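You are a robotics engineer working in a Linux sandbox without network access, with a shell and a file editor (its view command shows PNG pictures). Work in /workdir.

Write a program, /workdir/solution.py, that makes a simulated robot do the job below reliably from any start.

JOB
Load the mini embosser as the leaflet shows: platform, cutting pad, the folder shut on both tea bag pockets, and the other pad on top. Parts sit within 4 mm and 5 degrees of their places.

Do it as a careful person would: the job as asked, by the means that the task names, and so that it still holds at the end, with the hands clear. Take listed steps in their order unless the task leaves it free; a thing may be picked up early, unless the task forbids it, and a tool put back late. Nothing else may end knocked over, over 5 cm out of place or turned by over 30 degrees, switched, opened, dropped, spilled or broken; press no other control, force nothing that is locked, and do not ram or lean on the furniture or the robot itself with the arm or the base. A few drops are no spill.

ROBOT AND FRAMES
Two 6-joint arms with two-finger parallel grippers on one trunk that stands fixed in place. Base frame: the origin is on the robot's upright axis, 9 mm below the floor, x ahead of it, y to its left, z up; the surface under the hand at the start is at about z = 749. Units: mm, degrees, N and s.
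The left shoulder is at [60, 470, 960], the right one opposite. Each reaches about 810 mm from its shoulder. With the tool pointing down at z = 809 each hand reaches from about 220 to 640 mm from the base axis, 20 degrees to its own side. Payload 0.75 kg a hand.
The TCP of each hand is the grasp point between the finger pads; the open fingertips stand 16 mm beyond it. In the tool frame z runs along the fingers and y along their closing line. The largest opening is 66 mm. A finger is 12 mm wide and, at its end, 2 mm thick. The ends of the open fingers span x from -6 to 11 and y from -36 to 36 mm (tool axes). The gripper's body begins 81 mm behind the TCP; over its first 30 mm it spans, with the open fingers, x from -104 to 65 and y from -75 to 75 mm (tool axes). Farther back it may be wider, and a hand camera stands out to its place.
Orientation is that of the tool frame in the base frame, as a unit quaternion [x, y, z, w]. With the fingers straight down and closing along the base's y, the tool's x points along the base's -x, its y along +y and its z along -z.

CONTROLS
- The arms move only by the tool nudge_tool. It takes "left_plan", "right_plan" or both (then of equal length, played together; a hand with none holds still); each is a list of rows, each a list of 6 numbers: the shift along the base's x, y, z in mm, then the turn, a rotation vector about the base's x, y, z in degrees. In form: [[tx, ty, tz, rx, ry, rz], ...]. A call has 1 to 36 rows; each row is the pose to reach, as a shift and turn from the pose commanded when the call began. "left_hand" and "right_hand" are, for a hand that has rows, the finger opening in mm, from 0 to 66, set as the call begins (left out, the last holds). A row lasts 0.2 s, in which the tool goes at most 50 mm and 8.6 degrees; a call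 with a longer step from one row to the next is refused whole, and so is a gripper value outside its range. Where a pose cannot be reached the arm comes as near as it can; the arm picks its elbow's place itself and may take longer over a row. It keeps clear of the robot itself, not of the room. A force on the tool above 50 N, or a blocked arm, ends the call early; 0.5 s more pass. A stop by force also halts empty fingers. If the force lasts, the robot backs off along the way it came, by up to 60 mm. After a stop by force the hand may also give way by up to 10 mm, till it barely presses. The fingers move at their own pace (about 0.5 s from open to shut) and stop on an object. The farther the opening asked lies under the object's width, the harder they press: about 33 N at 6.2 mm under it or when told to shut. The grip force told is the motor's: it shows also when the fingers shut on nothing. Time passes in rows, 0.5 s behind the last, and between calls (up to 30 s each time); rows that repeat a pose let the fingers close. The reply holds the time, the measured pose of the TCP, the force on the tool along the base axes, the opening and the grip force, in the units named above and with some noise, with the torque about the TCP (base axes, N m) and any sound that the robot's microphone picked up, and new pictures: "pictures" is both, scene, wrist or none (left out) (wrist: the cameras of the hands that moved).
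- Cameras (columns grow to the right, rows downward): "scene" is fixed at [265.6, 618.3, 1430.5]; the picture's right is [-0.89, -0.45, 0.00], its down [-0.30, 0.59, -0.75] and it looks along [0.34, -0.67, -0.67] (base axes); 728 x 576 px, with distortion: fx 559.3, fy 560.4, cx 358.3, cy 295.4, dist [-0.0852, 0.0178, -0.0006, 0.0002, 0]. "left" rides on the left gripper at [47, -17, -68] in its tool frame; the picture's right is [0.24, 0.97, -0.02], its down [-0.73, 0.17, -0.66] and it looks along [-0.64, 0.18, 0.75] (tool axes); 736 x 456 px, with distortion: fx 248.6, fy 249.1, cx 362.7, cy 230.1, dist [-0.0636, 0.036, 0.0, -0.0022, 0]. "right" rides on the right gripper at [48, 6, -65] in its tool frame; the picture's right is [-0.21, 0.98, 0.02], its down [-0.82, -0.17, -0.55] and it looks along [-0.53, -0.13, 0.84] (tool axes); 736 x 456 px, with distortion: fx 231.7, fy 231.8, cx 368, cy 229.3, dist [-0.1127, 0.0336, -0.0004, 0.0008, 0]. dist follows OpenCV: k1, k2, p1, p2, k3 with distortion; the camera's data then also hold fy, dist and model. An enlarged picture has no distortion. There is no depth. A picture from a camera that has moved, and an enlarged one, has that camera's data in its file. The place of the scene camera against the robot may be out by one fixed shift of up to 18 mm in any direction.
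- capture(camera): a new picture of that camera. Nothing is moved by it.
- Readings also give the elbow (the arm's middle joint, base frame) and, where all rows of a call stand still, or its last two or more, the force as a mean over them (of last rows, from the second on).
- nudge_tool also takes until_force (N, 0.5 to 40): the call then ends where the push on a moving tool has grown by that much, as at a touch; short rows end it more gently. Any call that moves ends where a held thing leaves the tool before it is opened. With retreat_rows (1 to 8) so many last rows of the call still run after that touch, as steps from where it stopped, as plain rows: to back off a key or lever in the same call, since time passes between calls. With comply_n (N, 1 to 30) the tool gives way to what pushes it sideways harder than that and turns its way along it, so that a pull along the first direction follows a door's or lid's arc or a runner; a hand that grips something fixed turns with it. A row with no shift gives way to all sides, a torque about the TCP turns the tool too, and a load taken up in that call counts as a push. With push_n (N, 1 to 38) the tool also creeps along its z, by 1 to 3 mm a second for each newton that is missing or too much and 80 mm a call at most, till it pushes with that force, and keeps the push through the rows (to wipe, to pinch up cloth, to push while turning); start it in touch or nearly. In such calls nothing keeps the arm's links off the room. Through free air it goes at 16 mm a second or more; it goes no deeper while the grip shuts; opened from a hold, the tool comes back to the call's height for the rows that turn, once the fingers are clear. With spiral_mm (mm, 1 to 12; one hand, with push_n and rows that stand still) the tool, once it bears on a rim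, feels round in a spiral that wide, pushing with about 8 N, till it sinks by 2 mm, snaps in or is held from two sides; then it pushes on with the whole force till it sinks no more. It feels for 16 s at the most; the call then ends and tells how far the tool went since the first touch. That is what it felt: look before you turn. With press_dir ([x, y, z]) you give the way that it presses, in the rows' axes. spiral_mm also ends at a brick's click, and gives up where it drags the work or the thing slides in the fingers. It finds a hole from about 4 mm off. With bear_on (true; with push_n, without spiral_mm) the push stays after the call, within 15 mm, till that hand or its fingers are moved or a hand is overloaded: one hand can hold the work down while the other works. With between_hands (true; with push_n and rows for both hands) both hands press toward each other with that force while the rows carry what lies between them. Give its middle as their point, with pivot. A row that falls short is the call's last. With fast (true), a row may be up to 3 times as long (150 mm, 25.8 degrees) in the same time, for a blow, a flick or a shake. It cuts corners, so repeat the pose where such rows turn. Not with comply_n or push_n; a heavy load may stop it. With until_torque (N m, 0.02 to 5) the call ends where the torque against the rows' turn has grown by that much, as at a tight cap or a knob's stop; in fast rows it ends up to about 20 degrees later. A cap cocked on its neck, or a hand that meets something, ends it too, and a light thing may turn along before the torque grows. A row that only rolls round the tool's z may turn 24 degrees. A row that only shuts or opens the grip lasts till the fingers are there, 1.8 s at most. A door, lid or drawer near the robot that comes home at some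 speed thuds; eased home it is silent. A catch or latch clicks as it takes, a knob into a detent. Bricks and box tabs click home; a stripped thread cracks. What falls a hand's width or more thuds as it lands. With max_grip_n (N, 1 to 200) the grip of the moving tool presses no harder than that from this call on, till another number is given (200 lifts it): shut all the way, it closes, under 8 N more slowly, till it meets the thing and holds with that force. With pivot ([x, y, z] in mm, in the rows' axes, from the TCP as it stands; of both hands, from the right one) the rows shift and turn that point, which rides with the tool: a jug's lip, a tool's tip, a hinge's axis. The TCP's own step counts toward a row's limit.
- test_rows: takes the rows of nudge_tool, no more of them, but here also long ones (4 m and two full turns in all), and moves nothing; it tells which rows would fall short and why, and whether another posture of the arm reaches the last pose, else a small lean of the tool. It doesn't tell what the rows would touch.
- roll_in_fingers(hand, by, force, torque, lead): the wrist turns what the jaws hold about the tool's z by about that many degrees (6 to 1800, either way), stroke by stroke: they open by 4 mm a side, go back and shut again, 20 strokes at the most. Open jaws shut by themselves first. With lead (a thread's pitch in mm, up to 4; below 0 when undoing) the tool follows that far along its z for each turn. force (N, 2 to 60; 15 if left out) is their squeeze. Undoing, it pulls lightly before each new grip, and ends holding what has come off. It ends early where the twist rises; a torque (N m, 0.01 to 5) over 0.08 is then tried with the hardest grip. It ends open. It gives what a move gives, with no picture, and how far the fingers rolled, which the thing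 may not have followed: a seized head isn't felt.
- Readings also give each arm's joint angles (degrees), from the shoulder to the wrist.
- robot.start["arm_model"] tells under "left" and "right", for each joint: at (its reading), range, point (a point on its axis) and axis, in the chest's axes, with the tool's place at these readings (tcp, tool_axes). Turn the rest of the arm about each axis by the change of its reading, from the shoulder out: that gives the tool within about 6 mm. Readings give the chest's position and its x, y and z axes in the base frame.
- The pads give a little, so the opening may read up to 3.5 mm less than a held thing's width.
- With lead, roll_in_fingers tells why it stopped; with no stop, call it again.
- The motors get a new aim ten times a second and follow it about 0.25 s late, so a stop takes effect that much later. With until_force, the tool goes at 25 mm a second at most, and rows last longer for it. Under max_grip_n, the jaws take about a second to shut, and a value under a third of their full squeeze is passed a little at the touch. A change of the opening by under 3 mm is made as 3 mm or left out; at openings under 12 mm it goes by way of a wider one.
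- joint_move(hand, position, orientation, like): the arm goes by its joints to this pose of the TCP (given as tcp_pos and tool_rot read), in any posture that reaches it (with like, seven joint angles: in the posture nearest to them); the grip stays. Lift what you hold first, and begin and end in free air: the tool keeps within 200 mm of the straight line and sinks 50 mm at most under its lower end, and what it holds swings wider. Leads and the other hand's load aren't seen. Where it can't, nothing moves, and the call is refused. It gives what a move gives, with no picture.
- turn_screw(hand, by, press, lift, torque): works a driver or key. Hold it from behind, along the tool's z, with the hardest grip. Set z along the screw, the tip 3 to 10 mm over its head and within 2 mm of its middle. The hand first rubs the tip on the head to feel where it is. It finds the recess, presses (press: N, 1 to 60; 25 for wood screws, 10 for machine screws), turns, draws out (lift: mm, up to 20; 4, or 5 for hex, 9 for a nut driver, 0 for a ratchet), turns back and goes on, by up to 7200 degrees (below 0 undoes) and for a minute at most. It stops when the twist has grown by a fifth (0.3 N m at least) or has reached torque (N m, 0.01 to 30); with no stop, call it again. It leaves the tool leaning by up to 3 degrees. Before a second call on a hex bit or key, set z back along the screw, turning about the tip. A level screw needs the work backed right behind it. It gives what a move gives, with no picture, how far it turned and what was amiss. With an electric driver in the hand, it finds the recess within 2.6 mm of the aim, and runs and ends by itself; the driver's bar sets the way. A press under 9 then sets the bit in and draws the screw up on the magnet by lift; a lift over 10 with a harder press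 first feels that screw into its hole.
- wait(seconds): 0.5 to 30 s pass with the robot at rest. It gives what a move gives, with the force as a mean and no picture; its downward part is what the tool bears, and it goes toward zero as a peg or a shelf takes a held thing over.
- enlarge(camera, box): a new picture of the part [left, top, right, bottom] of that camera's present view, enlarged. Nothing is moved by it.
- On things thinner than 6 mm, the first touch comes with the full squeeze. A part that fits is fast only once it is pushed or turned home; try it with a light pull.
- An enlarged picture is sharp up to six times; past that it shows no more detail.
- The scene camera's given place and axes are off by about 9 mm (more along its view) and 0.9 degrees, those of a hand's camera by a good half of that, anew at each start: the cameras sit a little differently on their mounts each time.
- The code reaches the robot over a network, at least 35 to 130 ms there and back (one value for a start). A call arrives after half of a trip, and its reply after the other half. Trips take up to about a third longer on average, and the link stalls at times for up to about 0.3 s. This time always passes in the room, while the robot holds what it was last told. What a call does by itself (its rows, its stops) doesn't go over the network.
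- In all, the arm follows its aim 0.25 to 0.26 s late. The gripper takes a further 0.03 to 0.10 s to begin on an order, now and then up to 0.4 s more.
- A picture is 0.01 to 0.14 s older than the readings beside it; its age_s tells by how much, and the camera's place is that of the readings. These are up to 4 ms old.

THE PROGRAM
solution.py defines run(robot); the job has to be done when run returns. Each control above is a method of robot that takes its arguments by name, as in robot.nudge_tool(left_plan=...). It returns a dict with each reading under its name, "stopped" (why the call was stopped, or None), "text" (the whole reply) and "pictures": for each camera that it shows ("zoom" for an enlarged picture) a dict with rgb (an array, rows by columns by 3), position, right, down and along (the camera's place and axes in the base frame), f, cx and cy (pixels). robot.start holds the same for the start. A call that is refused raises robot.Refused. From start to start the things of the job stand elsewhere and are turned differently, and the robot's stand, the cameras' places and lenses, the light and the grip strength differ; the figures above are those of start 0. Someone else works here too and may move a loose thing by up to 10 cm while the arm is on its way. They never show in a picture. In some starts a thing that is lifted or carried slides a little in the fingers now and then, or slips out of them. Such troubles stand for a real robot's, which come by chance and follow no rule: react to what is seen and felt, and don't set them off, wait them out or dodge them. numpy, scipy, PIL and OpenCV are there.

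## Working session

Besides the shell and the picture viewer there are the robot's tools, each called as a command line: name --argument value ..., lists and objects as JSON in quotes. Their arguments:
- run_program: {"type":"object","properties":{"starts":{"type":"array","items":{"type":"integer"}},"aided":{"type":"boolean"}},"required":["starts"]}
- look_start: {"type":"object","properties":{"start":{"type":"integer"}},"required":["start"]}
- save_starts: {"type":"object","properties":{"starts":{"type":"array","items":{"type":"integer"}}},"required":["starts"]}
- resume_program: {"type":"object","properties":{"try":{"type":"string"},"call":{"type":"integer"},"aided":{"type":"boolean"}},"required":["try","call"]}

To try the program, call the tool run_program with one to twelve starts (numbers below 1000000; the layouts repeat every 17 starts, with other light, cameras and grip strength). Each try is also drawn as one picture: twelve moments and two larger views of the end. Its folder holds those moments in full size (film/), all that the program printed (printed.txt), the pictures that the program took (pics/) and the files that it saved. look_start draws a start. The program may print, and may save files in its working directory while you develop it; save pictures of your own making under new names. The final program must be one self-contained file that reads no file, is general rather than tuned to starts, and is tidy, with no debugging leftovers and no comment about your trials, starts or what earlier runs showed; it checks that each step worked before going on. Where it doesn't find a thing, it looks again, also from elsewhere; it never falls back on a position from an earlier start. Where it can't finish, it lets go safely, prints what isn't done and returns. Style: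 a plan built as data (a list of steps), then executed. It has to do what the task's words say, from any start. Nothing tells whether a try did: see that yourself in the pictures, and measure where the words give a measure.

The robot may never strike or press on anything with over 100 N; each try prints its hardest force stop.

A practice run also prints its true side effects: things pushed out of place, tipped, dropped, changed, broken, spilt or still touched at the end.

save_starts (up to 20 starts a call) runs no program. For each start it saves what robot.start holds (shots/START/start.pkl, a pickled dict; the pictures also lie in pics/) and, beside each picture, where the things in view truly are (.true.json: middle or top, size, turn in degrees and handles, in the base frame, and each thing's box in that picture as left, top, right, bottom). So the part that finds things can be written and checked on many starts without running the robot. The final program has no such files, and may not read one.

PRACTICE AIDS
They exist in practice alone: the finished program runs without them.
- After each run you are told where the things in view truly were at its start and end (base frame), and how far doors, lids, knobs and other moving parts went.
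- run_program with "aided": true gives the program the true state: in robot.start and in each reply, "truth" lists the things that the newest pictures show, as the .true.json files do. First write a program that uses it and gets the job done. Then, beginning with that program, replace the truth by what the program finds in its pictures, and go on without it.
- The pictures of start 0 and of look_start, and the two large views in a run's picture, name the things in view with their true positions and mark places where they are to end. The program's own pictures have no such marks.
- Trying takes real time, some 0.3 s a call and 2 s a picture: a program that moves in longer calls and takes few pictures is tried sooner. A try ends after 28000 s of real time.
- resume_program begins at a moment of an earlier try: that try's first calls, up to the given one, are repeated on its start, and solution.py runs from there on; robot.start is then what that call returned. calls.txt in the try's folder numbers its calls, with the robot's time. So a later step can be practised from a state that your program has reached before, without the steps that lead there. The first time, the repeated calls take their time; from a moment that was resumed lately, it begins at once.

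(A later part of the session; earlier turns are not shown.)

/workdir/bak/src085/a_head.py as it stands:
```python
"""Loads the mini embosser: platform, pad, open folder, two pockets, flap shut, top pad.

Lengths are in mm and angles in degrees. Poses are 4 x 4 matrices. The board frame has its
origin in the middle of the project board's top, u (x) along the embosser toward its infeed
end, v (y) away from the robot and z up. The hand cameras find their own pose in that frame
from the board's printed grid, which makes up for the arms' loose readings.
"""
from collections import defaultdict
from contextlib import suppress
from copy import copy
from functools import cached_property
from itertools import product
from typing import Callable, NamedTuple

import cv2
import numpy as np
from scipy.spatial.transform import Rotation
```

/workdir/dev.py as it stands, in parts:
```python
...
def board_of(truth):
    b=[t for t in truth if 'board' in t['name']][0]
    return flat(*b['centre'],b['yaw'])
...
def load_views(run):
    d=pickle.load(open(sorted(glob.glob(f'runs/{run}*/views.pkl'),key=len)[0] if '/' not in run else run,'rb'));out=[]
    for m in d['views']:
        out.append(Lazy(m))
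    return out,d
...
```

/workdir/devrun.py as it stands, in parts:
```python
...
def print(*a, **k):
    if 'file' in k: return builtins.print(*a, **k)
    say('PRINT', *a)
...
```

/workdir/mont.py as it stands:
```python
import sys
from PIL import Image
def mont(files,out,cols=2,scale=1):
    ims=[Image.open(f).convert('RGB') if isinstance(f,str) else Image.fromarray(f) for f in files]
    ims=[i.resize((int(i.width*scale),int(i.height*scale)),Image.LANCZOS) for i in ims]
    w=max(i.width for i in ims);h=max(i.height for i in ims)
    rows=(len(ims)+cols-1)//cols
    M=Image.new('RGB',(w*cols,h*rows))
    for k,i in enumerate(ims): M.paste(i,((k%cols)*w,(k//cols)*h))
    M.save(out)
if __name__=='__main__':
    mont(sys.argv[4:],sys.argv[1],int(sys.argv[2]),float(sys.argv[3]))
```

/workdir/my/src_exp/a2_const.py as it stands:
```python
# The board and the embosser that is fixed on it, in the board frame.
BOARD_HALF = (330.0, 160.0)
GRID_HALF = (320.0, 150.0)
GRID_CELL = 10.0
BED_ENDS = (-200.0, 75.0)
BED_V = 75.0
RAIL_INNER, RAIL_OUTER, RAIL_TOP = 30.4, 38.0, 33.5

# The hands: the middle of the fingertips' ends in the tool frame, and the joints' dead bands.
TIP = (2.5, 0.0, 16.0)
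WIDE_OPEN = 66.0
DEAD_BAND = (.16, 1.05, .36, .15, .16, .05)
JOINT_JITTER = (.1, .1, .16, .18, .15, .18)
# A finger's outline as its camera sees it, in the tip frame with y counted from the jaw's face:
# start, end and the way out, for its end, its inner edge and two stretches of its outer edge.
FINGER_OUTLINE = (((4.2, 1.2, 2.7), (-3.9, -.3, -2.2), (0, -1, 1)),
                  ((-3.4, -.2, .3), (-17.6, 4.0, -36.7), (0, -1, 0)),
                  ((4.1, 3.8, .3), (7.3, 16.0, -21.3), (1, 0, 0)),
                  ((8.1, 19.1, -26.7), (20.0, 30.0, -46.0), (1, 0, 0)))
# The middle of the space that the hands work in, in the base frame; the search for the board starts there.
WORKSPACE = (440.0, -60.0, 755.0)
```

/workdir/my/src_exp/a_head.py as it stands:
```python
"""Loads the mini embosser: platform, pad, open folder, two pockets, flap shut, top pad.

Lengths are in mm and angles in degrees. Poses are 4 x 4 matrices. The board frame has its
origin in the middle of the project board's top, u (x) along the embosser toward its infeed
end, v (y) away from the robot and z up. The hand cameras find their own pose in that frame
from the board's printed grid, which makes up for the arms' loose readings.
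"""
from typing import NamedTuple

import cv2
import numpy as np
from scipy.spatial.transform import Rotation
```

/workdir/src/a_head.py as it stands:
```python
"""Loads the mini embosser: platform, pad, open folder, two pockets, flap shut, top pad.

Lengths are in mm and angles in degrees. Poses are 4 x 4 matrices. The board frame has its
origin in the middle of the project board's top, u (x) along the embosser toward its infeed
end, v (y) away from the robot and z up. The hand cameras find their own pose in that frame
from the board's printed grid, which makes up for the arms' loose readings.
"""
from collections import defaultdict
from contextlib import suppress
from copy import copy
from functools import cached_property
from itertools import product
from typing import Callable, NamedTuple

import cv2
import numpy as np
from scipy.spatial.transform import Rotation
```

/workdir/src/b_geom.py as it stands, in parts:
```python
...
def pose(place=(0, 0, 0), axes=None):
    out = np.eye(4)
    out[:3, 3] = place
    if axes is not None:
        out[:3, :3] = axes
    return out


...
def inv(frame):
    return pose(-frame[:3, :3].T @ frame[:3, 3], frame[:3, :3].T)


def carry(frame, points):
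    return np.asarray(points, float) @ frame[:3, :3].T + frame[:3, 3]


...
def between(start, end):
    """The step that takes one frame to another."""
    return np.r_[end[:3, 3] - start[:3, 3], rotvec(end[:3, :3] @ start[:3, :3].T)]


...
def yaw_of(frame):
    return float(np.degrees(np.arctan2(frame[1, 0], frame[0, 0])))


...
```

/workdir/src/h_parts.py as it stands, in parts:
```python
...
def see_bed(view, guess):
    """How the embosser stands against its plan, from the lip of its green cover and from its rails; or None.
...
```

```bash
cd /workdir && cat src/i_bench.py src/k_folder.py
```

```text
# ---------------------------------------------------------------- looking round the board

FROM_ABOVE = (0, 12, 24, 36)        # by how much a look may come from the robot's side, the best first


class Bench:
    """Both arms, what is in their way, and where the loose parts were last seen."""

    # Where each hand looks from at first, as (u, v, z, yaw, lean, roll), the postures well apart.
    ROUNDS = {"left": ((-235, -100, 130, 180, 30, 0), (-260, -60, 100, 140, 15, 0), (-235, -100, 110, 90, 10, 0),
                       (-235, -110, 100, 10, 0, 0), (-235, -100, 90, 190, 30, 15), (-235, -115, 70, 180, 35, 0)),
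              "right": ((220, -50, 130, 0, 30, 0), (240, 100, 120, 0, 30, 15), (180, 20, 110, 90, 0, 0),
                        (50, 50, 130, -10, 45, 15), (-60, -100, 100, 0, 40, 10), (40, -100, 80, 0, 35, 0),
                        (220, -60, 70, 0, 42, 0))}

    def __init__(self, robot):
        self.left, self.right = Arm(robot, "left"), Arm(robot, "right")
        self.loose = defaultdict(list)      # for each kind, the poses of those that still lie about
        self.laid = defaultdict(list)       # and of those on the stack
        self.bed = np.eye(4)    # the embosser's frame: the board's, shifted along with the embosser
        self.looks = defaultdict(list)      # at the stack, one before each step with that kind
        self.mishaps = defaultdict(int)     # with each kind; they call for more views
        self.flap_up = False
        self.holder = None      # while a part is held: the arm, where it may let go, and its least opening

    def note_laid(self, kind, frame):
        self.laid[kind].append(frame)
        del self.loose[kind][:1]

    def note_shift(self, shift):
        """The folder has moved, with the pockets in it."""
        for kind in (FOLDER, POCKET):
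            self.laid[kind] = [shift @ frame for frame in self.laid[kind]]

    @staticmethod
    def floor_under(kind, frame, tip, margin):
        """How low the fingers may go beside a part."""
        fingers = carry(tip, [(x, side * (kind.width / 2 + out), z)
                              for (x, z), side, out in product(FINGER_END, (-1, 1), (2, 9))])
        if inside(fingers * (1, 1, 0), EMBOSSER[0], 4).any():
            return max(frame[2, 3] - kind.thickness + .3, RAIL_TOP + 1)
        on_stick = any(inside(fingers.clip((-np.inf, -np.inf, 1)), stick, margin).any() for stick in STICKS)
        return on_stick * STICK_TOP - .5

    def let_go(self, kind):
        """After a mishap: puts back what a hand may still hold, opens the hands and draws them back."""
        self.mishaps[kind] += 1
        if self.holder is not None:
            (arm, put_back, least), self.holder = self.holder, None
            self.loose[kind].insert(0, arm.tip)
            if arm.opening > least:
                with suppress(Trouble):
                    arm.swing(shifted(put_back, z=15), arm.tip[2, 3] + 10)
                    arm.move(put_back, step=8)
        for arm in (self.right, self.left):
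            with suppress(Trouble):
                arm.jaws(min(arm.opening + 12, WIDE_OPEN))
                arm.draw_back(*((0, 0, 15) - 25 * arm.tip[:3, 2]))
        self.park(self.left)

    def obstacles(self):
        top = max((frame[2, 3] for frames in self.laid.values() for frame in frames), default=0)
        boxes = [*EMBOSSER, LEAFLET, ((-400, -400, -50), (500, 400, 8)),
                 ((STACK_U - 73, BED_V - 29, 0), (STACK_U + 73, BED_V + 29, top))]
        if self.flap_up:
            boxes.append(((STACK_U - 68, BED_V + 25, 0), (STACK_U + 68, BED_V + 34, top + 59)))
        return boxes

    def highest(self, start, end, radius):
        """The top of the highest thing on the board within that radius of a straight way."""
        way = np.linspace(start[:2, 3], end[:2, 3], 20)
        return max(high[2] for low, high in self.obstacles()
                   if (low, high) != LEAFLET and norm(way - way.clip(low[:2], high[:2])).min() < radius)

    def fits(self, arm, tip):
        """Whether the arm can take a pose with its hand touching nothing. The robot itself goes by its readings."""
        joints = None if any(inside(carry(tip, HAND), box, 5).any() for box in self.obstacles()) else arm.posture(tip)
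        return joints is not None and not any(inside(carry(hand, HAND), STAND, margin).any() for hand, margin in (
            (inv(arm.model.base) @ tip, 0), (arm.chain.forward(joints) @ pose(TIP), arm.berth)))

    @staticmethod
    def grazes_embosser(tip, opening):
        back = np.add(FINGER_BACK, (0, opening / 2, 0))
        fingers = carry(tip, np.vstack([back, back * (1, -1, 1)])).clip((-np.inf, -np.inf, 1))
        return any(inside(fingers, box).any() for box in EMBOSSER)

    def follow_board(self, view):
        """Makes up for the loose board having been shifted, as a view of it shows."""
        found = find_camera(view, view.frame, (15, 3))
        shift = np.eye(4) if found is None else levelled(found[0] @ inv(view.frame), 0)
        if norm(shift[:2, 3]) > .9 or abs(yaw_of(shift)) > .4:
            view.frame = shift @ view.frame
            for arm in (self.left, self.right):
                arm.model.shift_board(shift)

    def travel(self, arm, goal, **options):
        """Takes an empty hand to a pose, high over whatever stands on its way."""
        here = arm.tip
        if norm(between(here, goal)[:2]) < 40 and norm(between(here, goal)[3:]) < 25 and not self.near_embosser(goal):
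            return arm.move(goal, **options)
        floor = 125 if self.near_embosser(here) or self.near_embosser(goal) else 65
        if here[2, 3] < floor - 15:
            arm.draw_back(0, -10, floor - 10 - here[2, 3])
        return arm.swing(goal, floor, **options)

    @staticmethod
    def near_embosser(frame):
        return frame[1, 3] > -10 and -260 < frame[0, 3] < 135

    def look_at(self, arm, point, farther=0.0, rolls=FROM_ABOVE):
        """A view of a point between the open fingers, from above or by one of these angles toward the robot."""
        yaw, side = (0, 1) if arm is self.right else (180, -1)
        askew = max(0, side * np.degrees(unit(arm.model.mount[:3, 3])[1]))
        for roll, lean in product(rolls, (42, 30, 15, 0)):
            axes = tip_pose((0, 0, 0), yaw, lean, side * (roll + askew))[:3, :3]
            upward = unit(axes @ arm.model.mount[:3, 3])
            height = max(55, .48 * arm.focal - 95) + farther
            if self.near_embosser(pose(point)):
                height = max(height, (122 - point[2]) / upward[2])
            goal = pose(point + upward * height, axes)
            if self.fits(arm, goal):
                return self.travel(arm, goal, grip=WIDE_OPEN, look=True)
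        raise Trouble(f"the {arm.side} hand cannot look at {np.round(point)}")

    def inspect(self, rolls=FROM_ABOVE):
        """A view of the stack in the embosser's frame; it also tells where board and embosser stand now."""
        view = self.look_at(self.right, (STACK_U, BED_V, 50.0), rolls=rolls)
        self.follow_board(view)
        if rolls == FROM_ABOVE:
            seen = see_bed(view, self.bed)
            if seen is None:
                seen = see_bed(self.look_at(self.right, np.array(COVER_LIP), 30), self.bed)
            if seen is None:
                raise Trouble("the embosser is not to be seen")
            self.bed = seen
        view.frame = inv(self.bed) @ view.frame
        return view

    def go_round(self, arm):
        """Views of one hand's side of the board; the first round also calibrates the arm."""
        stops = [tip_pose(stop[:3], *stop[3:]) for stop in self.ROUNDS[arm.side]]
        toward_middle = -np.sign(stops[0][0, 3])
        for along, across in ((60, 60), (120, 40), (40, 0), (-20, 90), (60, 130), (140, 110)):
            first = shifted(stops[0], toward_middle * along, across, 25)
            if not arm.model.sightings and arm.posture(first) is not None:
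                arm.swing(first, 150, grip=WIDE_OPEN, look=True)
        if not arm.model.sightings:
            raise Trouble(f"the {arm.side} hand's camera does not find the board")
        views = [arm.swing(stop, 125, grip=WIDE_OPEN, look=True) for stop in stops if arm.posture(stop) is not None]
        arm.model.add_fingers(views)
        return views

    def survey(self):
        """Looks over the whole board and notes where the loose parts lie."""
        self.park(self.right)
        views = self.go_round(self.left)
        self.park(self.left)
        self.loose[FOLDER] = self.lying(views, FOLDER, (-170, -20), (200, 180))
        views = self.go_round(self.right)
        for kind in (PLATFORM, PAD, POCKET):
            self.loose[kind] = self.lying(views, kind, (110, 0), (280, 200))

    def park(self, arm):
        if arm.model.sightings:
            self.travel(arm, tip_pose((-340, -70, 180), 160, 10) if arm is self.left else tip_pose((170, -70, 170), 0, 25))

    def lying(self, views, kind, middle, half, levels=()):
        """The parts of a kind that show in a region, but for those already laid."""
        frames = search(views, kind, middle, half, sorted({kind.thickness, max(kind.thickness, 12), *levels}))
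        return [frame for frame in frames if all(norm(between(frame, other)[:2]) > 20 for other in self.laid[kind])]

    def find(self, arm, kind):
        """Goes and looks for a loose part, first where one was last seen; gives its pose and the views."""
        for again in (False, True):
            if again:
                self.survey()
            while self.loose[kind]:
                last, views = self.loose[kind][0], []
                point = np.r_[last[:2, 3], min(last[2, 3], 25)]
                levels = (30, 45) if self.near_embosser(last) else ()
                for aside, farther, half in ((0, 0, 110), (45, 20, 150), (-20, 70, 190)):
                    views.append(self.look_at(arm, point + (aside, 0, 0), farther))
                    frames = self.lying(views, kind, point[:2], (half, half), levels)
                    if frames and len(views) > self.mishaps[kind] % 3:
                        self.loose[kind][0] = min(frames, key=lambda frame: norm(frame[:2, 3] - point[:2]))
                        return self.loose[kind][0], views
                self.loose[kind].pop(0)
        raise Missing(f"no {kind.name} is to be seen")


# ---------------------------------------------------------------- the folder

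# The right hand's pose when it pinches the flap, seen from the hinge with y along the flap.
FLAP_PINCH = turned((-90, 0, 0)) @ tip_pose((30, 2, 36), 0, 47)
PINCH_Y = 11.0          # how far toward the hinge the left hand takes the base
PINCHED = .45          # the least opening that the jaws read with half of the folder between them
PINCH_SLIP = 5.0        # how far the base slides out of the fingers as they turn it into their line
# The hinge's way (y, z, x) as the folder is laid. The rail bends the hanging base back; then the base's free edge
# comes down on top of the pad, whose edge it would otherwise push along.
HINGE_WAY = ((-21, 25, 8), (-30, 48, 6), (-14, 56, 4), (8, 50, 3), (18, 46, 2), (26, 41, 1), (30, 33, 0), (29, 14, 0))


def check_pinch(arm):
    if not PINCHED < arm.opening < 3:
        raise Trouble(f"the {arm.side} hand does not hold the folder")


def steady_folder(bench):
    """Draws the folder well onto its sticks if it teeters on their ends, and leaves its left end standing out."""
    for _ in range(3):
        folder, _ = bench.find(bench.left, FOLDER)
        hinge = carry(folder, HINGE)[1] - STICK_CORNER[1]
        overhang = STICK_CORNER[0] - min(carry(folder, (end * FOLDER.length / 2, PINCH_Y, 0))[0] for end in (-1, 1))
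        if (hinge > 20 and overhang > 17) or tilt_of(folder) > 8 or folder[2, 3] < 8:
            break
        way = min(overhang - 21, 0), max(32 - hinge, 0)
        drag(bench, bench.left, shifted(folder, v=-way[1] / 4), way)
    bench.park(bench.left)


def scoop(bench, folder, views):
    """Pinches the base's left end with the left hand and lifts it; gives the tip's pose in the folder's frame."""
    arm, opening = bench.left, 24
    end, yaw = (1, -30) if abs(yaw_of(folder)) > 90 else (-1, 160)

    def at(inward, up, lean=56):
        axes = (levelled(folder) @ tip_pose((0, 0, 0), yaw, lean) @ flat(0, 0, 0, 90))[:3, :3]
        point = carry(folder, (end * (FOLDER.length / 2 - inward), PINCH_Y, 0)) + (0, 0, up)
        return pose(point - axes[:, 1] * opening / 2, axes)

    views.append(bench.travel(arm, at(-10, 45), grip=opening, look=True))
    folder = seen_again(views, FOLDER, folder)
    arm.move(at(-10, 2))
    arm.settle(at(-10, 2), (3, 2, 2))
    arm.move(at(-10, -10), step=5)
    arm.settle(at(-10, -10), (3, 2, 1), tries=4)
    arm.move(at(9, -10), step=4)
    for squeeze in (SOFT_GRIP, FULL_GRIP):      # gently at first, as the jaws lever the folder against its sticks
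        arm.jaws(0, max_grip_n=squeeze)
    bench.holder = arm, at(15, 2, 65), PINCHED
    x, y, _ = carry(inv(levelled(folder)), arm.tip[:3, 3])
    arm.move(at(15, 35, 65), at(20, 75, 65), step=8)
    check_pinch(arm)
    return tip_pose((x + end * PINCH_SLIP, y, -1), yaw, 90) @ flat(0, 0, 0, 90)


def hand_over(bench, held):
    """Passes the folder from the left hand, which has its base, to the right, which takes its flap."""
    left, right = bench.left, bench.right
    if held[0, 3] < 0:
        offers = [pose((u, -115, 65)) @ turned((0, 7, 0), (65, 0, 0)) for u in (-90, -60, -120)]
    else:
        offers = [pose((u, -80, 90)) @ turned((0, 0, -90), (0, -80, 0)) for u in (-110, -80, -140)]
    pinch, back = pose(HINGE) @ FLAP_PINCH, pose((0, 0, -55))
    offers = [offer for offer in offers if all(arm.posture(offer @ tip @ way) is not None
                                               for arm, tip in ((left, held), (right, pinch)) for way in (np.eye(4), back))]
    if not offers:
        raise Trouble("the hands cannot meet")
    goal = offers[0] @ held
    left.swing(goal, goal[2, 3] + 15, look=True)
    left.settle(goal, (3, 3, 3))
    check_pinch(left)
    goal = left.tip @ inv(held) @ pinch
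    right.swing(goal @ back @ back, 130, grip=40)
    right.move(goal @ back, look=True)
    right.move(goal, step=15)
    right.settle(goal, (1.5, 1.5, 1.5))
    right.jaws(0)
    check_pinch(right)
    left.jaws(30)
    bench.holder = right, flap_hold(flat(-120, -70, 14), -20), PINCHED
    left.draw_back(*left.tip[:3, :3] @ back[:3, 3])


def flap_hold(folder, roll, y=HINGE[1], z=HINGE[2], x=0.0, pinch=FLAP_PINCH):
    """The right tip's pose on the upright flap, with the hinge at that point of the folder's frame."""
    return folder @ pose((x, y, z), rot((90 + roll, 0, 0))) @ pinch


def measure_pinch(bench):
    """Shows the folder to the left hand's camera; gives the right tip's pose on the flap."""
    left, right = bench.left, bench.right
    shows = (flap_hold(flat(u, v, 80), roll) for roll, v, u in product((-45, -35), (-100, -120, -140), (-60, -40)))
    shown = first_of(show for show in shows if right.can_pass(shifted(show, z=45), show))
    left.draw_back(-70, 0, 40)
    if norm(between(right.tip, shown)[3:]) > 45:
        right.draw_back(50, 0, 150 - right.tip[2, 3])
        right.swing(shifted(shown, z=45))
    right.move(shown, look=True)
    views = []
    for roll in (30, 12):
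        check_pinch(right)
        guess = right.tip @ inv(pose(HINGE) @ FLAP_PINCH)
        views.append(bench.look_at(left, guess[:3, 3], 30, (roll, roll - 10, roll - 20)))
        folder, score = fit_part(views, FOLDER, guess, (6, 6, 1, 3, 1, 5, 0), (22, 14, 8, 5, 3))
        if score > .65:
            guess = guess @ levelled(inv(guess) @ folder, 0)
            break
    left.draw_back(-100, 20, 30)
    bench.park(left)
    return inv(guess @ pose(HINGE)) @ right.tip


def lay_folder(bench, step):
    """Lays the folder's base on the stack and leaves the flap upright, where the hinge's friction holds it.

    At the end of its reach the hand has to let the flap go leaning, and then nudges it up by its top.
    """
    arm = bench.right
    roll = first_of(roll for roll in range(3, 20) if arm.posture(flap_hold(step.place, roll, 33, 25)) is not None)
    leaning = roll > 6
    place = shifted(step.place, v=-2.5 * leaning)
    bench.park(arm)
    hand_over(bench, scoop(bench, *bench.find(bench.left, FOLDER)))
    pinch = measure_pinch(bench)

    def at(*hinge):
        return flap_hold(place, roll, *hinge, pinch=pinch)

    arm.swing(at(-140, 50, 15))
    arm.move(at(-60, 25, 8))
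    check_pinch(arm)
    arm.move(*(at(*hinge) for hinge in HINGE_WAY[:3]), step=8)
    arm.settle(at(*HINGE_WAY[2]), (3, 3, 1.5), tries=2)
    arm.move(*(at(*hinge) for hinge in HINGE_WAY[3:]), step=6, look=True)
    arm.settle(at(HINGE[1], 12), (2, 1.2, 2), tries=3)
    arm.move(at(HINGE[1], 4), step=4)
    arm.settle(at(HINGE[1], 4), (1.5, 1, .7), tries=3, spare=2)
    check_pinch(arm)
    arm.jaws(16)
    bench.holder, bench.flap_up = None, True
    if leaning:
        arm.move(*(place @ tip_pose((5, HINGE[1] + y, z), 0, 47, roll + 14) for y, z in ((2 - roll, 54), (4, 58))), step=3, turn=3)
    arm.draw_back(37, -roll / 2, 34)


def shut_flap(bench, step):
    """Leads the flap down between the open fingers.

    The far finger pushes its top edge. The near finger's end backs it lower down, as the stiff hinge would
    otherwise drag the slippery folder along. At last the flap's edge glides down that finger.
    """
    arm, folder, gap = bench.right, bench.bed @ bench.laid[FOLDER][0], 16

    def arc(along, twist, most_roll, lean):
        backed = FLAP.width + 2.3 - (gap - FLAP.thickness * np.cos(np.radians(twist))) / np.sin(np.radians(twist))
        heels = [(83.5, 46, twist)]
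        heels += [(angle, radius, min(90 - angle + twist, most_roll))
                  for angle, radius in ((89, backed), (78, backed), (66, backed), (55, 38))]
        heels += [(40, 42, min(50, most_roll)), (22, 45, 42), (12, 50, 40), (7, 54, 40), (5.5, 59, 40), (6, 68, 40)]
        poses = [folder @ tip_pose(carry(flap_pose(np.eye(4), angle), (along, radius - 28.5, 0)), 0, lean, roll)
                 @ inv(shifted(pose(HEEL), v=-gap / 2)) for angle, radius, roll in heels]
        return [shifted(poses[0], z=35), *poses]

    arcs = (arc(along, twist, most_roll, lean)
            for most_roll, along, twist, lean in product((55, 45), (-16, -4, 8), (28, 34, 40), (40, 30, 48, 20)))
    above, astride, *down = first_of(arc for arc in arcs if arm.can_pass(*arc))
    bench.travel(arm, above, grip=44, look=True)
    arm.settle(above, (3, 2, 3))
    arm.move(astride, step=8)
    arm.settle(astride, (3, 1, 1.5), tries=2)
    for opening in (30, 22, gap):
        arm.jaws(opening)
    arm.move(*down[:-3], step=4, turn=4)
    arm.settle(down[-4], (4, 3, 1), tries=2)
    arm.move(*down[-3:], step=2.5)
    bench.flap_up = False
    arm.draw_back(10, -20, 40)
```

```bash
cd /workdir && sed -n '/^def see_bed/,/^def new_layer/p' src/h_parts.py; cat dev.py; cat sh2.py; cat src/a2_const.py
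```

```text
def see_bed(view, guess):
    """How the embosser stands against its plan, from the lip of its green cover and from its rails; or None.

    The guess stays unless the view plainly shows otherwise. The lip's far end does not count: the flap may veil it.
    """
    half, cell, lip, end = (45, 85), .5, pose(COVER_LIP), BED_ENDS[1]
    green, valid = greenness(view, guess @ lip, half, cell)

    def weights(points):
        front, side = points[..., 0], -points[..., 1] - RAIL_OUTER
        along, corner = (abs(front) < 4) & (abs(side + 30) < 30), (abs(side) < 8) & (abs(front + 3) < 2.5)
        return (2 * against_rim(front, cell, along, along) + against_rim(side, cell, corner, corner)) / 3

    step, score = best_match((green - np.median(green)).clip(0, .25) * valid, lattice(*half, cell), weights)
    if score < .14:
        return None
    rails = [stroke((-35, BED_V + side * RAIL_OUTER, RAIL_TOP), (end, BED_V + side * RAIL_OUTER, RAIL_TOP), (0, side, 0))
             for side in (-1, 1)]

    def bed(shift):
        return guess @ lip @ flat(step[0, 3], shift[0], 0, shift[1]) @ inv(lip)

    starts = [(0, 0)] * bool(abs(step[1, 3]) < 4) + [(step[1, 3], yaw_of(step) + turn) for turn in (0, -2, 2)]
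    for start in starts:
        shift, _, met, _ = fit_edges([view], lambda shift, _: carry(bed(shift), np.vstack(rails)), start, (2, 1.5),
                                     (6, 4, 3), 1, .15)
        miss = between(*(frame @ pose((STACK_U, BED_V, 0)) for frame in (guess, bed(shift))))[[0, 1, 5]] * (.6, 1, 1)
        if met[:len(rails[0])].mean() > .7:
            return bed(shift) if norm(miss) > 1.7 else guess
    return guess @ lip @ step @ inv(lip) if norm(step[:2, 3]) > 6 else guess


def veiled_pockets(view, place, pockets):
    """How pockets that lay round a place have since been shifted together, and how green they still show."""
    half, cell = (100, 56), .5
    grid, (green, valid) = lattice(*half, cell), greenness(view, place, half, cell)
    low, high = np.percentile(green[beyond(FOLDER, grid) < 0], (20, 80))

    def weights(points):
        near = [carry(inv(pocket) @ place, points) for pocket in pockets]
        outside = np.min([beyond(POCKET, own) for own in near], 0)
        notched = np.any([(own[..., 0] > 8) & (beyond(POCKET, own) < 0) for own in near], 0)
        return against_rim(outside, cell, ~notched, outside < 4)

    step, score = best_match((green.clip(low, high) - low) * valid, grid, weights)
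    return place @ step @ inv(place), score


def pattern(view, frame, half_x, half_y):
    """The fine pattern on a patch, at two points to the millimetre."""
    colours, valid = view.from_above(frame, half_x, half_y, .5, ())
    colours = np.log(colours + 12)
    return (cv2.GaussianBlur(colours, (0, 0), 2) - cv2.GaussianBlur(colours, (0, 0), 8)) * valid[..., None]


def slid_by(kind, before, was, after, guess):
    """How far along its length a printed part lies from a guess, by its pattern in an earlier view; or None."""
    half = kind.width / 2 - 7
    scores = cv2.matchTemplate(pattern(after, guess, 36, half + 3), pattern(before, was, 22, half), cv2.TM_CCORR_NORMED)
    return scores.max(0).argmax() / 2 - 14 if scores.max() > .55 else None
import glob,pickle,json,time,sys
from mont import mont
for _f in ['src/a_head.py']+[f for f in sorted(glob.glob('src/*.py')) if f!='src/a_head.py']:
    exec(compile(open(_f).read(),_f,'exec'))
np.set_printoptions(precision=2,suppress=True,linewidth=200)
def board_of(truth):
    b=[t for t in truth if 'board' in t['name']][0]
    return flat(*b['centre'],b['yaw'])
def u8(a,g=1): return np.clip(a*g,0,255).astype(np.uint8)
def reading(r,h): return pose(r[h+'_tcp_pos'],Rotation.from_quat(r[h+'_tool_rot']).as_matrix())
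def draw(v,probes,im=None,col=(255,0,0),r=8):
    if im is None: im=u8(255*(v.rgb/255)**.7)
    pts=probes[:,0] if np.ndim(probes)==3 else probes
    for p in v.pixels(pts):
        if p[0]>-100: cv2.circle(im,tuple(np.round(p*8).astype(int).tolist()),r,col,-1,cv2.LINE_AA,3)
    return im
def load_views(run):
    d=pickle.load(open(sorted(glob.glob(f'runs/{run}*/views.pkl'),key=len)[0] if '/' not in run else run,'rb'));out=[]
    for m in d['views']:
        out.append(Lazy(m))
    return out,d
class Lazy:
    def __init__(s,m): s.m=m; s.call=m['call']; s.side=m['side']
    def __call__(s):
        m=s.m;v=View(dict(m['pic'],rgb=cv2.imdecode(m['jpg'],1)))
        for k in('call','side','frame','tip','joints','opening','located','truth'): setattr(v,k,m[k])
        v.clear=np.unpackbits(m['clear'])[:v.rows*v.cols].reshape(v.rows,v.cols).astype(bool)
        return v
def fake_arm(s,side):
    class Rb: pass
    rb=Rb();rb.start=pickle.load(open(f'shots/{s}/start.pkl','rb'));T={}
    for c in('scene','left','right'):
        for t in json.load(open(f'shots/{s}/pics/000_{c}.true.json'))['things']: T[t['name']]=t
    b=T['grey project board'];R=Arm(rb,side);R.model.board=flat(*b['centre'],b['yaw']);R.T=T
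    return R
KINDS={'mini platform':'PLATFORM','mini cutting pad':'PAD','mini embossing folder':'FOLDER','small tea bag pocket':'POCKET'}
def truths(truth,d):
    b=[t for t in d['start']['truth'] if 'board' in t['name']][0];B=inv(flat(*b['centre'],b['yaw']));out=[]
    for t in truth or []:
        if t['name'] in KINDS:
            k=globals()[KINDS[t['name']]];c=carry(B,t['centre'])
            out.append((k,flat(c[0],c[1],c[2]+k.thickness/2,wrap(t['yaw']-b['yaw']))@pose((0,.7*(k is FOLDER),0)),t['tilt']))
    return out
def rect(v,P,hu,hv,cell=.4):
    im,ok=v.from_above(P,hu,hv,cell);return u8(im*(.4+.6*ok[...,None]))[::-1].copy()
def arms_of(run,step):
    exec(open('devlog.py').read().split('def restore')[1].join(['def restore','']),globals())
    return restore(None,sorted(glob.glob(f'runs/{run}*/step{step}.ckpt'),key=len)[0])
from dev import *
# usage: sh2.py scale cols run:call ...
ims=[];C={}
for a in sys.argv[3:]:
    run,c=a.split(':')
    if run not in C: C[run]=load_views(run)
    V,d=C[run];l=min(V,key=lambda l:abs(l.call-int(c)));v=l()
    im=u8(255*(v.rgb/255)**.7);cv2.putText(im,f'{run[4:]}:{v.call}',(5,28),0,.8,(255,0,0),2);ims.append(im)
mont(ims,'my/a.png',int(sys.argv[2]),float(sys.argv[1]))
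# The board and the plan of the embosser on it, in the board frame.
BOARD_HALF = (330.0, 160.0)
GRID_HALF = (320.0, 150.0)
GRID_CELL = 10.0
BED_ENDS = (-200.0, 75.0)
BED_V = 75.0
STACK_U = 15.0
RAIL_INNER, RAIL_OUTER, RAIL_TOP = 30.4, 38.0, 33.5
COVER_LIP = (-62.7, BED_V, 62.0)
# The embosser's bed, housing and crank as boxes, each by its lowest and its highest corner.
EMBOSSER = (((-200, 37, 0), (75, 113, 33.5)), ((-115, 25, 0), (-55, 125, 98)), ((-130, -25, 50), (-72, 25, 80)))
# The pairs of sticks that raise thin parts off the board: their middle, half their distance and half their length.
STANDS = {"cutting pad": ((220, 3, 50, 25), (220, -100, 50, 25)), "pocket": ((40, -110, 15, 18), (-75, -110, 15, 18))}
STICK_TOP = 10.0
STICKS = tuple(((u + side * apart - 4, v - half, 0), (u + side * apart + 4, v + half, STICK_TOP))
               for stands in STANDS.values() for u, v, apart, half in stands for side in (-1, 1))
STICK_CORNER = (-284.0, -146.0)     # the near left corner of the sticks that bear the folder
LEAFLET = ((-330, 215, 0), (290, 400, 260))
STAND = ((-300, -600, 0), (173, 600, 840))      # the robot's own, in the base frame

# The hands: the middle of the fingertips' ends in the tool frame, and the joints' dead bands.
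TIP = (2.5, 0.0, 16.0)
HEEL = (-5.6, 0.0, .15)     # in the tip frame: the fingers' lowest corner while the hand leans
WIDE_OPEN = 66.0
SOFT_GRIP, FULL_GRIP = 4, 200       # limits of the squeeze; under the soft one the jaws close slowly
DEAD_BAND = (.16, 1.05, .36, .15, .16, .05)
JOINT_JITTER = (.1, .1, .16, .18, .15, .18)
# What stands out farthest from the hand, in the tip frame: a bracket, the camera, the jaws' rail.
HAND = [(x, side * y, z) for side in (-1, 1)
        for x, y, z in ((-104, 25, -116), (-60, 25, -97), (65, 35, -70), *product((-25, 25), (75,), (-97, -113)))]
# How a finger widens from its end, with y counted from the jaw's face.
FINGER_BACK = ((0, 4, 0), (-8, 16, -21), (7, 16, -21), (-15, 30, -46), (20, 30, -46))
FINGER_END = ((6, 0), (3, 0), (0, 0), (-3, 0), (-6, 0), (-7, -4), (-8, -8), (-9, -12))     # its rim, as x and z
# A finger's outline as its camera sees it, in the tip frame with y counted from the jaw's face:
# start, end and the way out, for its end, its inner edge and two stretches of its outer edge.
FINGER_OUTLINE = (((4.2, 1.2, 2.7), (-3.9, -.3, -2.2), (0, -1, 1)),
                  ((-3.4, -.2, .3), (-17.6, 4.0, -36.7), (0, -1, 0)),
                  ((4.1, 3.8, .3), (7.3, 16.0, -21.3), (1, 0, 0)),
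                  ((8.1, 19.1, -26.7), (20.0, 30.0, -46.0), (1, 0, 0)))
# The middle of the space that the hands work in, in the base frame; the search for the board starts there.
WORKSPACE = (440.0, -60.0, 755.0)
```

```bash
cd /workdir && cat > t_bed2.py <<'E'
from dev import *
V,d=load_views(sys.argv[1]);B=inv(board_of(d['start']['truth']));bed=np.eye(4)
for l in V:
    m=l.m
    if l.side!='right': continue
    t=m['tip'][:3,3]
    if not(-30<t[0]<90 and 10<t[1]<100 and t[2]>105 and m['opening']>60): continue
    v=l();e=[t for t in v.truth or [] if 'embosser' in t['name']];b=[t for t in v.truth or [] if 'board' in t['name']]
    s=see_bed(v,np.eye(4))
    f=lambda P: None if P is None else between(pose((15,75,0)),P@pose((15,75,0)))[[0,1,5]].round(1)
    print(l.call,t.round(),v.located,f(s),[(carry(B,x['centre']).round()[:2],round(x['yaw']-yaw_of(inv(B)))) for x in e[:1]+b[:1]])
E
python3 t_bed2.py 086_start116; python3 sh2.py .9 2 086_start116:79 086_start116:105 086_start116:146 086_start116:227
```

```text
15 [ 47.  49. 131.] True None [(array([-62.,  75.]), 0), (array([0., 0.]), 0)]
33 [ 33.  77. 125.] True None [(array([-63.,  75.]), 0), (array([0., 0.]), 0)]
78 [ 32.  76. 124.] True None [(array([-63.,  75.]), 0), (array([0., 0.]), 0)]
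80 [ 31.  78. 121.] True None [(array([-63.,  75.]), 0), (array([0., 0.]), 0)]
104 [ 32.  77. 124.] True None [(array([-63.,  75.]), 0), (array([0., 0.]), 0)]
106 [ 31.  49. 123.] True None [(array([-63.,  75.]), 0), (array([0., 0.]), 0)]
144 [ 35.  50. 125.] True None [(array([-63.,  75.]), 0), (array([0., 0.]), 0)]
145 [ 32.  73. 119.] True None [(array([-63.,  75.]), 0), (array([0., 0.]), 0)]
166 [ 29.  74. 124.] True [45.   7.   0.8] [(array([-63.,  75.]), 0), (array([0., 0.]), 0)]
196 [ 36.  77. 120.] True [45.   7.   0.8] [(array([-63.,  75.]), 0), (array([0., 0.]), 0)]
216 [ 49.  50. 130.] True [45.   4.5  0.8] [(array([-63.,  75.]), 0), (array([0., 0.]), 0)]
226 [ 34.  78. 126.] True [45.   6.5  0.8] [(array([-63.,  75.]), 0), (array([0., 0.]), 0)]
```

View /workdir/my/a.png

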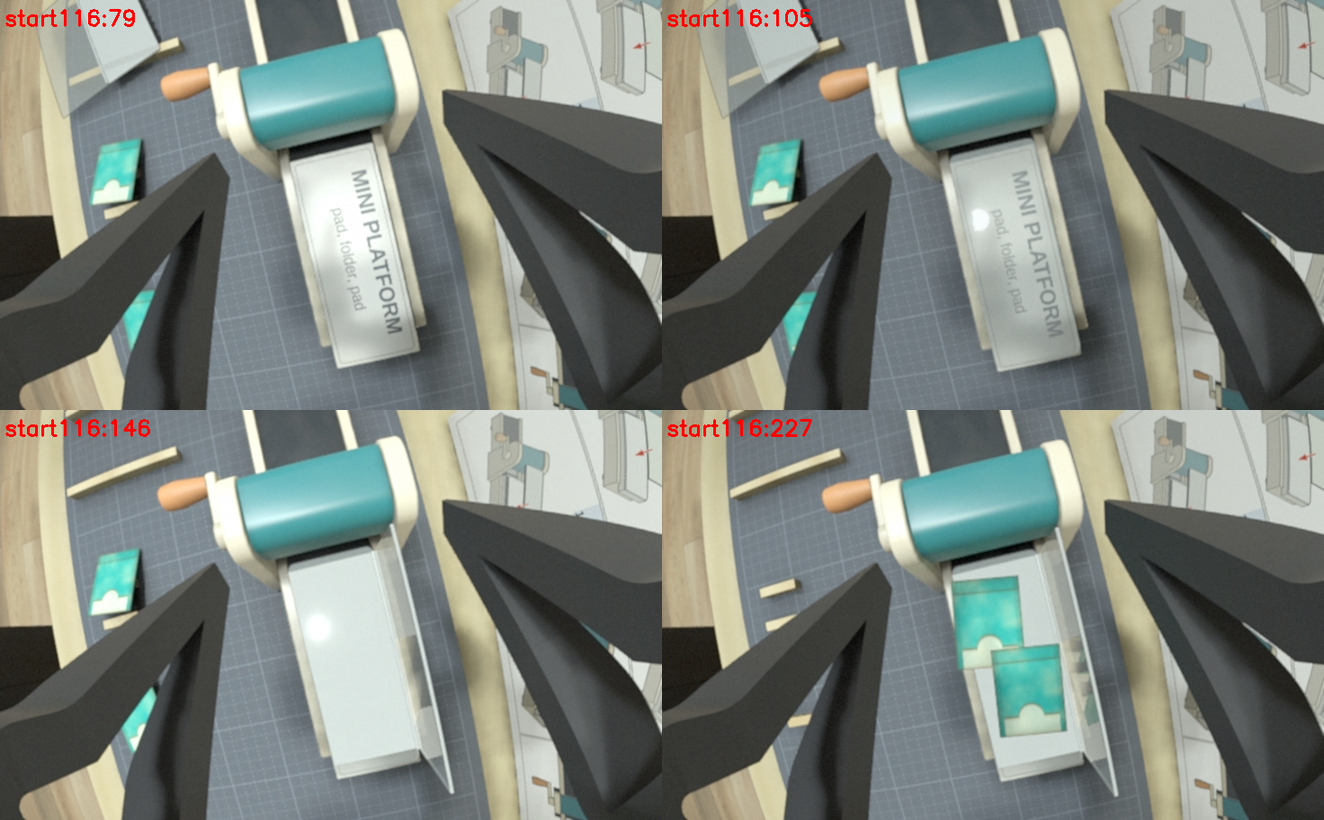

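```bash
cd /workdir && sed -n '1,/^def see_bed/p' src/h_parts.py
```

```text
# ---------------------------------------------------------------- finding the parts

class Kind(NamedTuple):
    """A flat part. Its pose is that of the middle of its top, with x along its length."""
    name: str
    length: float
    width: float
    thickness: float
    corner: float       # how much of each edge is lost to its corners
    shade: tuple        # the range of its brightness, as the log of a multiple of the board's
    opacity: float = 1.0
    sense: int = 0      # 1 if it is always brighter than what lies round it
    green: bool = False
    bends: bool = False


PLATFORM = Kind("platform", 146, 58, 13.5, 3, (.15, 3))
PAD = Kind("cutting pad", 146, 58, 3, 7, (0, .5), .45, bends=True)
FOLDER = Kind("folder", 132, 57.4, 2, 2, (.45, 3), .9, sense=1)
SHUT_FOLDER = Kind("shut folder", 132, 56, 6, 2, (0, 3))
FLAP = Kind("flap", 132, 56, 2, 2, (0, 3), .4)
POCKET = Kind("pocket", 57.7, 43.8, 1, 2, (-1, 3), green=True, bends=True)
HINGE = (0.0, 27.8, 1.0)


def flap_pose(folder, angle):
    """The flap's inner face when it stands open by that angle."""
    return folder @ pose(HINGE, rot((180 - angle, 0, 0))) @ pose((0, 28.5, -1))


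def outline(kind, frame, eye, bow=0.0):
    """Probes round a part as seen from the eye: its far, near, right and left edge."""
    eye, probes = carry(inv(frame), eye), []
    half = np.array([kind.length, kind.width, 0]) / 2
    for out in np.array([(0, 1, 0), (0, -1, 0), (1, 0, 0), (-1, 0, 0)]):
        along = np.abs(out[[1, 0, 2]]) * half
        edge = stroke(out * half - along, out * half + along, out, 3.5, kind.corner)
        if (eye - out * half) @ out > 0:
            edge[::1 if kind.thickness < 5 else 2, :, 2] -= kind.thickness
        edge[..., 2] -= kind.bends * bow * np.abs(edge[..., 0] / half[0]) ** 1.6
        probes.append(edge)
    return [carry(frame, edge) for edge in probes]


def fit_part(views, kind, frame, doubt, reaches=(7, 4, 3), edges=3, faint=0):
    """A part's pose fitted to at least so many of its edges, and how well they bear it out, from 0 to 1.

    The doubt is that of its shift and turn in its own axes, and of its bow. So many faint edges do not count.
    A green part is first fitted by its colour, as its print has edges too.
    """
    def probes(step, view):
        return np.vstack(outline(kind, frame @ moved(np.eye(4), step[:6]), view.frame[:3, 3], step[6]))

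    step, doubt = np.zeros(7), np.maximum(doubt, .01)
    if kind.green:
        tinted = [view.showing(view.in_green) for view in views]
        step, reaches = fit_edges(tinted, probes, step, doubt, (18, 12, 8, 5, 3), 1, .05)[0], (3, 3)
    if kind is FOLDER:
        views = [view.showing(view.seamless) for view in views]
    step, _, met, seen = fit_edges(views, probes, step, doubt, reaches, kind.sense)
    ends = np.cumsum([len(edge) for edge in outline(kind, frame, frame[:3, 3])])[:-1]
    shares = sorted(hits.sum() / tries.sum() for hits, tries in zip(np.split(met, ends), np.split(seen, ends))
                    if tries.sum() > 5)[faint:]
    return frame @ moved(np.eye(4), step[:6]), (shares[0] + np.mean(shares)) / 2 if len(shares) >= edges else 0.0


class Chart:
    """Several views laid together on a level plane: edge directions, and colours against the board's."""

    CELL = 2.0

    def __init__(self, views, middle, half):
        self.corner = np.array([middle[0] - half[0], middle[1] - half[1], middle[2]])
        total = count = 0
        for view in views:
            fine, valid = view.from_above(pose(middle), *half, self.CELL / 2)
            plain = cv2.morphologyEx(np.log(fine + 12), cv2.MORPH_OPEN, np.ones((4, 4), np.uint8), anchor=(1, 1))
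            plain = cv2.GaussianBlur(np.roll(plain, (1, 1), (0, 1)), (0, 0), 1.3)[::2, ::2]
            valid = cv2.erode(valid.astype(np.uint8), np.ones((9, 9), np.uint8))[::2, ::2, None]
            down, right = np.gradient(plain, axis=(0, 1))
            twice = ((right + 1j * down) ** 2).mean(2)
            twice /= np.abs(twice) + .022 ** 2
            total = total + np.dstack([twice.real, twice.imag, plain - view.ground()]) * valid
            count = count + valid.astype(np.float32)
        mean = (total / np.maximum(count, 1)).astype(np.float32)
        self.edges, self.colour, self.valid = mean[..., :2], mean[..., 2:], count[..., 0] > 0

    def matches(self, kind):
        """Where the colour is the part's."""
        shade = self.colour.mean(2)
        green = self.colour[..., 1] - self.colour[..., 0] > .25
        return (shade > kind.shade[0]) & (shade < kind.shade[1]) & (green == kind.green)

    def candidates(self, kind, count):
        """The likeliest level poses of a part."""
        size = int(np.hypot(kind.length, kind.width) / 2 / self.CELL) + 2
        grid = lattice(size * self.CELL, size * self.CELL, self.CELL)[..., :2]
        colour = np.where(self.valid, self.matches(kind), .5).astype(np.float32)
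        yaws, scores = np.arange(-90, 90, 3), []
        for yaw in yaws:
            x, y = np.moveaxis(np.abs(grid @ rot((0, 0, yaw))[:2, :2]) - (kind.length / 2, kind.width / 2), 2, 0)
            facing = self.edges @ rot((0, 0, 2 * yaw))[:2, 0].astype(np.float32)
            terms = [(np.where(self.valid, np.maximum(sign * facing, 0) ** 2, .2).astype(np.float32),
                      np.exp(-.5 * (across / 1.3) ** 2) * (along < -kind.corner))
                     for sign, across, along in ((1, x, y), (-1, y, x))] + [(colour, (x < -2) & (y < -2))]
            scores.append(np.prod([cv2.filter2D(image, -1, (mask / mask.sum()).astype(np.float32))
                                   for image, mask in terms], 0))
        best, turn = np.max(scores, 0) * self.valid, np.argmax(scores, 0)
        for _ in range(count):
            row, col = np.unravel_index(best.argmax(), best.shape)
            yield flat(*(self.corner + np.array([col, row, 0]) * self.CELL), yaws[turn[row, col]])
            cv2.circle(best, (int(col), int(row)), int(.3 * kind.width / self.CELL), 0, -1)


def surface(views, frame, half_x, half_y):
    """A patch's brightness against the board's, its greenness, and how much print it bears."""
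    found = []
    for view in views:
        colours, valid = view.from_above(frame, half_x, half_y, .8)
        if valid.mean() > .6:
            colours = np.log(colours + 12) - view.ground()
            grey = cv2.blur(colours.mean(2), (2, 2))
            ink = cv2.morphologyEx(grey, cv2.MORPH_BLACKHAT, np.ones((1, 9), np.uint8))
            found.append((np.median(grey[valid]), np.median((colours[..., 1] - colours[..., 0])[valid]),
                          np.percentile(ink[valid], 70)))
    return np.median(found, 0) if found else np.full(3, np.nan)


def end_contrast(views, kind, frame):
    """By how much a part is brighter or greener than what lies beyond the less distinct of its ends."""
    steps = []
    for way in (frame, frame @ flat(0, 0, 0, 180)):
        inner, outer = (surface(views, way @ pose((kind.length / 2 + side, 0, 0)), 3, kind.width / 2 - 8) for side in (-5, 5))
        steps.append((inner - outer)[:2].max())
    return np.nan_to_num(steps, nan=1.0).min()


def flap_contrast(views, folder, angle):
    """How plainly the flap's free edges show where they would be at that angle, from 0 to 1."""
    steps = [0.0]
    for view in views:
        far, _, right, left = outline(FLAP, flap_pose(folder, angle), view.frame[:3, 3])
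        slopes, _, _, seen = edge_profiles(view, np.vstack([far, right, left]), 3)
        steps += list(np.minimum(norm(slopes.sum(1) / 4)[seen] / .25, 1))
    return float(np.mean(steps))


def identify(views, kind, frame):
    """The pose turned the right way round if what lies there looks like that part, or None.

    The platform's title and the folder's flap are on the +y side, a pocket's notch is at its +x end.
    """
    shade, green, _ = surface(views, frame, kind.length / 2 - 4, kind.width / 2 - 4)
    if not kind.shade[0] < shade < kind.shade[1] or (green > .25) != kind.green:
        return None
    ways = sorted((frame, frame @ flat(0, 0, 0, 180)), key=lambda way: abs(yaw_of(way)))
    if kind is POCKET:
        signs = [-surface(views, way @ pose((22, 0, 0)), 4, 14)[1] for way in ways]
        return ways[np.argmax(signs)] if np.ptp(signs) > .15 else None
    titles = [surface(views, way @ pose((0, 15.5, 0)), 54, 4)[2] for way in ways]
    if (np.ptp(titles) > .07) != (kind is PLATFORM):
        return None
    if kind is FOLDER:
        flaps = [flap_contrast(views, way, 180) for way in ways]
        return ways[np.argmax(flaps)] if np.ptp(flaps) > .15 else None
    return ways[np.argmax(titles)] if kind is PLATFORM else ways[0]


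def confirm(views, kind, guess):
    """The pose of a part that lies about there, level or tipped, with its edges' score; or None."""
    edges = 3 if len(views) > 1 else 4
    frame, score = fit_part(views, kind, guess, (4, 4, 5, 0, 0, 4, 1), (9, 5, 3), edges)
    if kind.green:
        other, other_score = fit_part(views, kind, frame, (4, 4, 6, 2, 8, 4, .3), edges=edges)
        if tilt_of(other) > 6 and other_score > score - .1:
            frame, score = other, other_score
    if score < .75:
        for tip in ((0, 0, 0), (22, 0, 0), (-22, 0, 0), (0, 14, 0), (0, -14, 0)):
            other, better = fit_part(views, kind, guess @ pose((0, 0, norm(tip) / 2), rot(tip)),
                                     (8, 8, 8, 8, 8, 5, 1), (14, 9, 5, 3), edges)
            if better > score + .12:
                frame, score = other, better - .1
    score *= min(end_contrast(views, kind, frame) / .15, 1)
    frame = identify(views, kind, frame) if score > .6 and frame[2, 3] > kind.thickness - 5 else None
    return None if frame is None else (frame, score)


def search(views, kind, middle, half, levels):
    """The poses of all parts of a kind that show in a region at about these heights, the surest first."""
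    guesses = (guess for level in levels for guess in Chart(views, (*middle, level), half).candidates(kind, 4))
    frames = []
    for frame, _ in sorted(filter(None, (confirm(views, kind, guess) for guess in guesses)), key=lambda pair: -pair[1]):
        if all(norm(frame[:2, 3] - other[:2, 3]) > .6 * kind.width for other in frames):
            frames.append(frame)
    return frames


def beyond(kind, points):
    """How far points of a part's frame lie outside it."""
    return (np.abs(points[..., :2]) - (kind.length / 2, kind.width / 2)).max(-1)


def best_match(image, grid, weights):
    """The shift and turn at which weights(points) gather most from an image over the grid, and how much."""
    best = (np.eye(4), 0.0)
    for yaw in np.arange(-15, 15.1, .75):
        score = cv2.filter2D(image.astype(np.float32), -1, weights(grid @ rot((0, 0, yaw))).astype(np.float32),
                             borderType=cv2.BORDER_CONSTANT)
        if score.max() > best[1]:
            best = (flat(*grid.reshape(-1, 3)[score.argmax()], yaw), float(score.max()))
    return best


def new_layer(before, after, kind, place, pockets=()):
    """The pose of a pale layer that was laid near its place between two views from one spot, or None.

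    What is overexposed in the first view may be brighter than it shows. Pockets may hide much of the layer.
    """
    half, cell = (kind.length / 2 + 30, kind.width / 2 + 24), .5
    (old, was_seen), (new, is_seen) = (view.from_above(place, *half, cell, ()) for view in (before, after))
    was_white, is_white = (cv2.dilate(image, np.ones((3, 3), np.uint8)) > 248 for image in (old, new))
    old, new = (cv2.GaussianBlur(image, (0, 0), 1.2) for image in (old, new))
    valid = cv2.erode((was_seen & is_seen).astype(np.uint8), np.ones((7, 7), np.uint8)).astype(bool)
    grid = lattice(*half, cell)
    for pocket in pockets:
        valid &= beyond(POCKET, carry(inv(pocket) @ place, grid)) > 1.5
    core = valid & (beyond(kind, grid) < (-1 if pockets else -8))
    if core.sum() < 1000:
        return None
    plain, telling = core & ~(was_white | is_white).all(-1), core & ~(was_white & is_white).all(-1)
    old *= np.median(((new + 12) / (old + 12))[valid & (beyond(kind, grid) > 8)], 0)
    veiled = old * (1 - kind.opacity)
    veiled += np.median((new - veiled)[plain if plain.sum() > 200 and kind.opacity < .8 else core], 0)
    models = (np.where(was_white, np.maximum(model, new), model).clip(0, 255) for model in (old, veiled))
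    bare, covered = (norm(np.log((new + 12) / (model + 12))) / np.sqrt(3) for model in models)

    def weights(points):
        mask = np.clip(.5 - beyond(kind, points) / cell, 0, 1)
        return mask / mask.sum()

    step, score = best_match((bare - covered) / (bare + covered + .04) * valid, grid, weights)
    return place @ step if score > .11 * max(telling.sum() / core.sum(), .4) else None


def change(before, after, plane, half_x, half_y):
    """How much the colours differ over a good part of a patch between two views from one spot."""
    (old, was_seen), (new, is_seen) = (view.from_above(plane, half_x, half_y, .8) for view in (before, after))
    step = np.abs(np.log((new + 12) / (old + 12)) - after.ground() + before.ground()).mean(2) * (was_seen & is_seen)
    return float(np.percentile(cv2.morphologyEx(step, cv2.MORPH_OPEN, np.ones((3, 3), np.uint8)), 80))


def greenness(view, plane, half, cell):
    colours, valid = view.from_above(plane, *half, cell, ())
    return cv2.GaussianBlur(np.log((colours[..., 1] + 12) / (colours[..., 0] + 12)), (0, 0), 1.2), valid


def against_rim(outside, cell, inner, rim):
    """Weights that set a shape against its rim, from how far each point lies outside it and which points count."""
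    inner, rim = np.clip(.5 - outside / cell, 0, 1) * inner, np.clip(.5 + outside / cell, 0, 1) * rim
    return inner / inner.sum() - rim / rim.sum()


def see_bed(view, guess):
```

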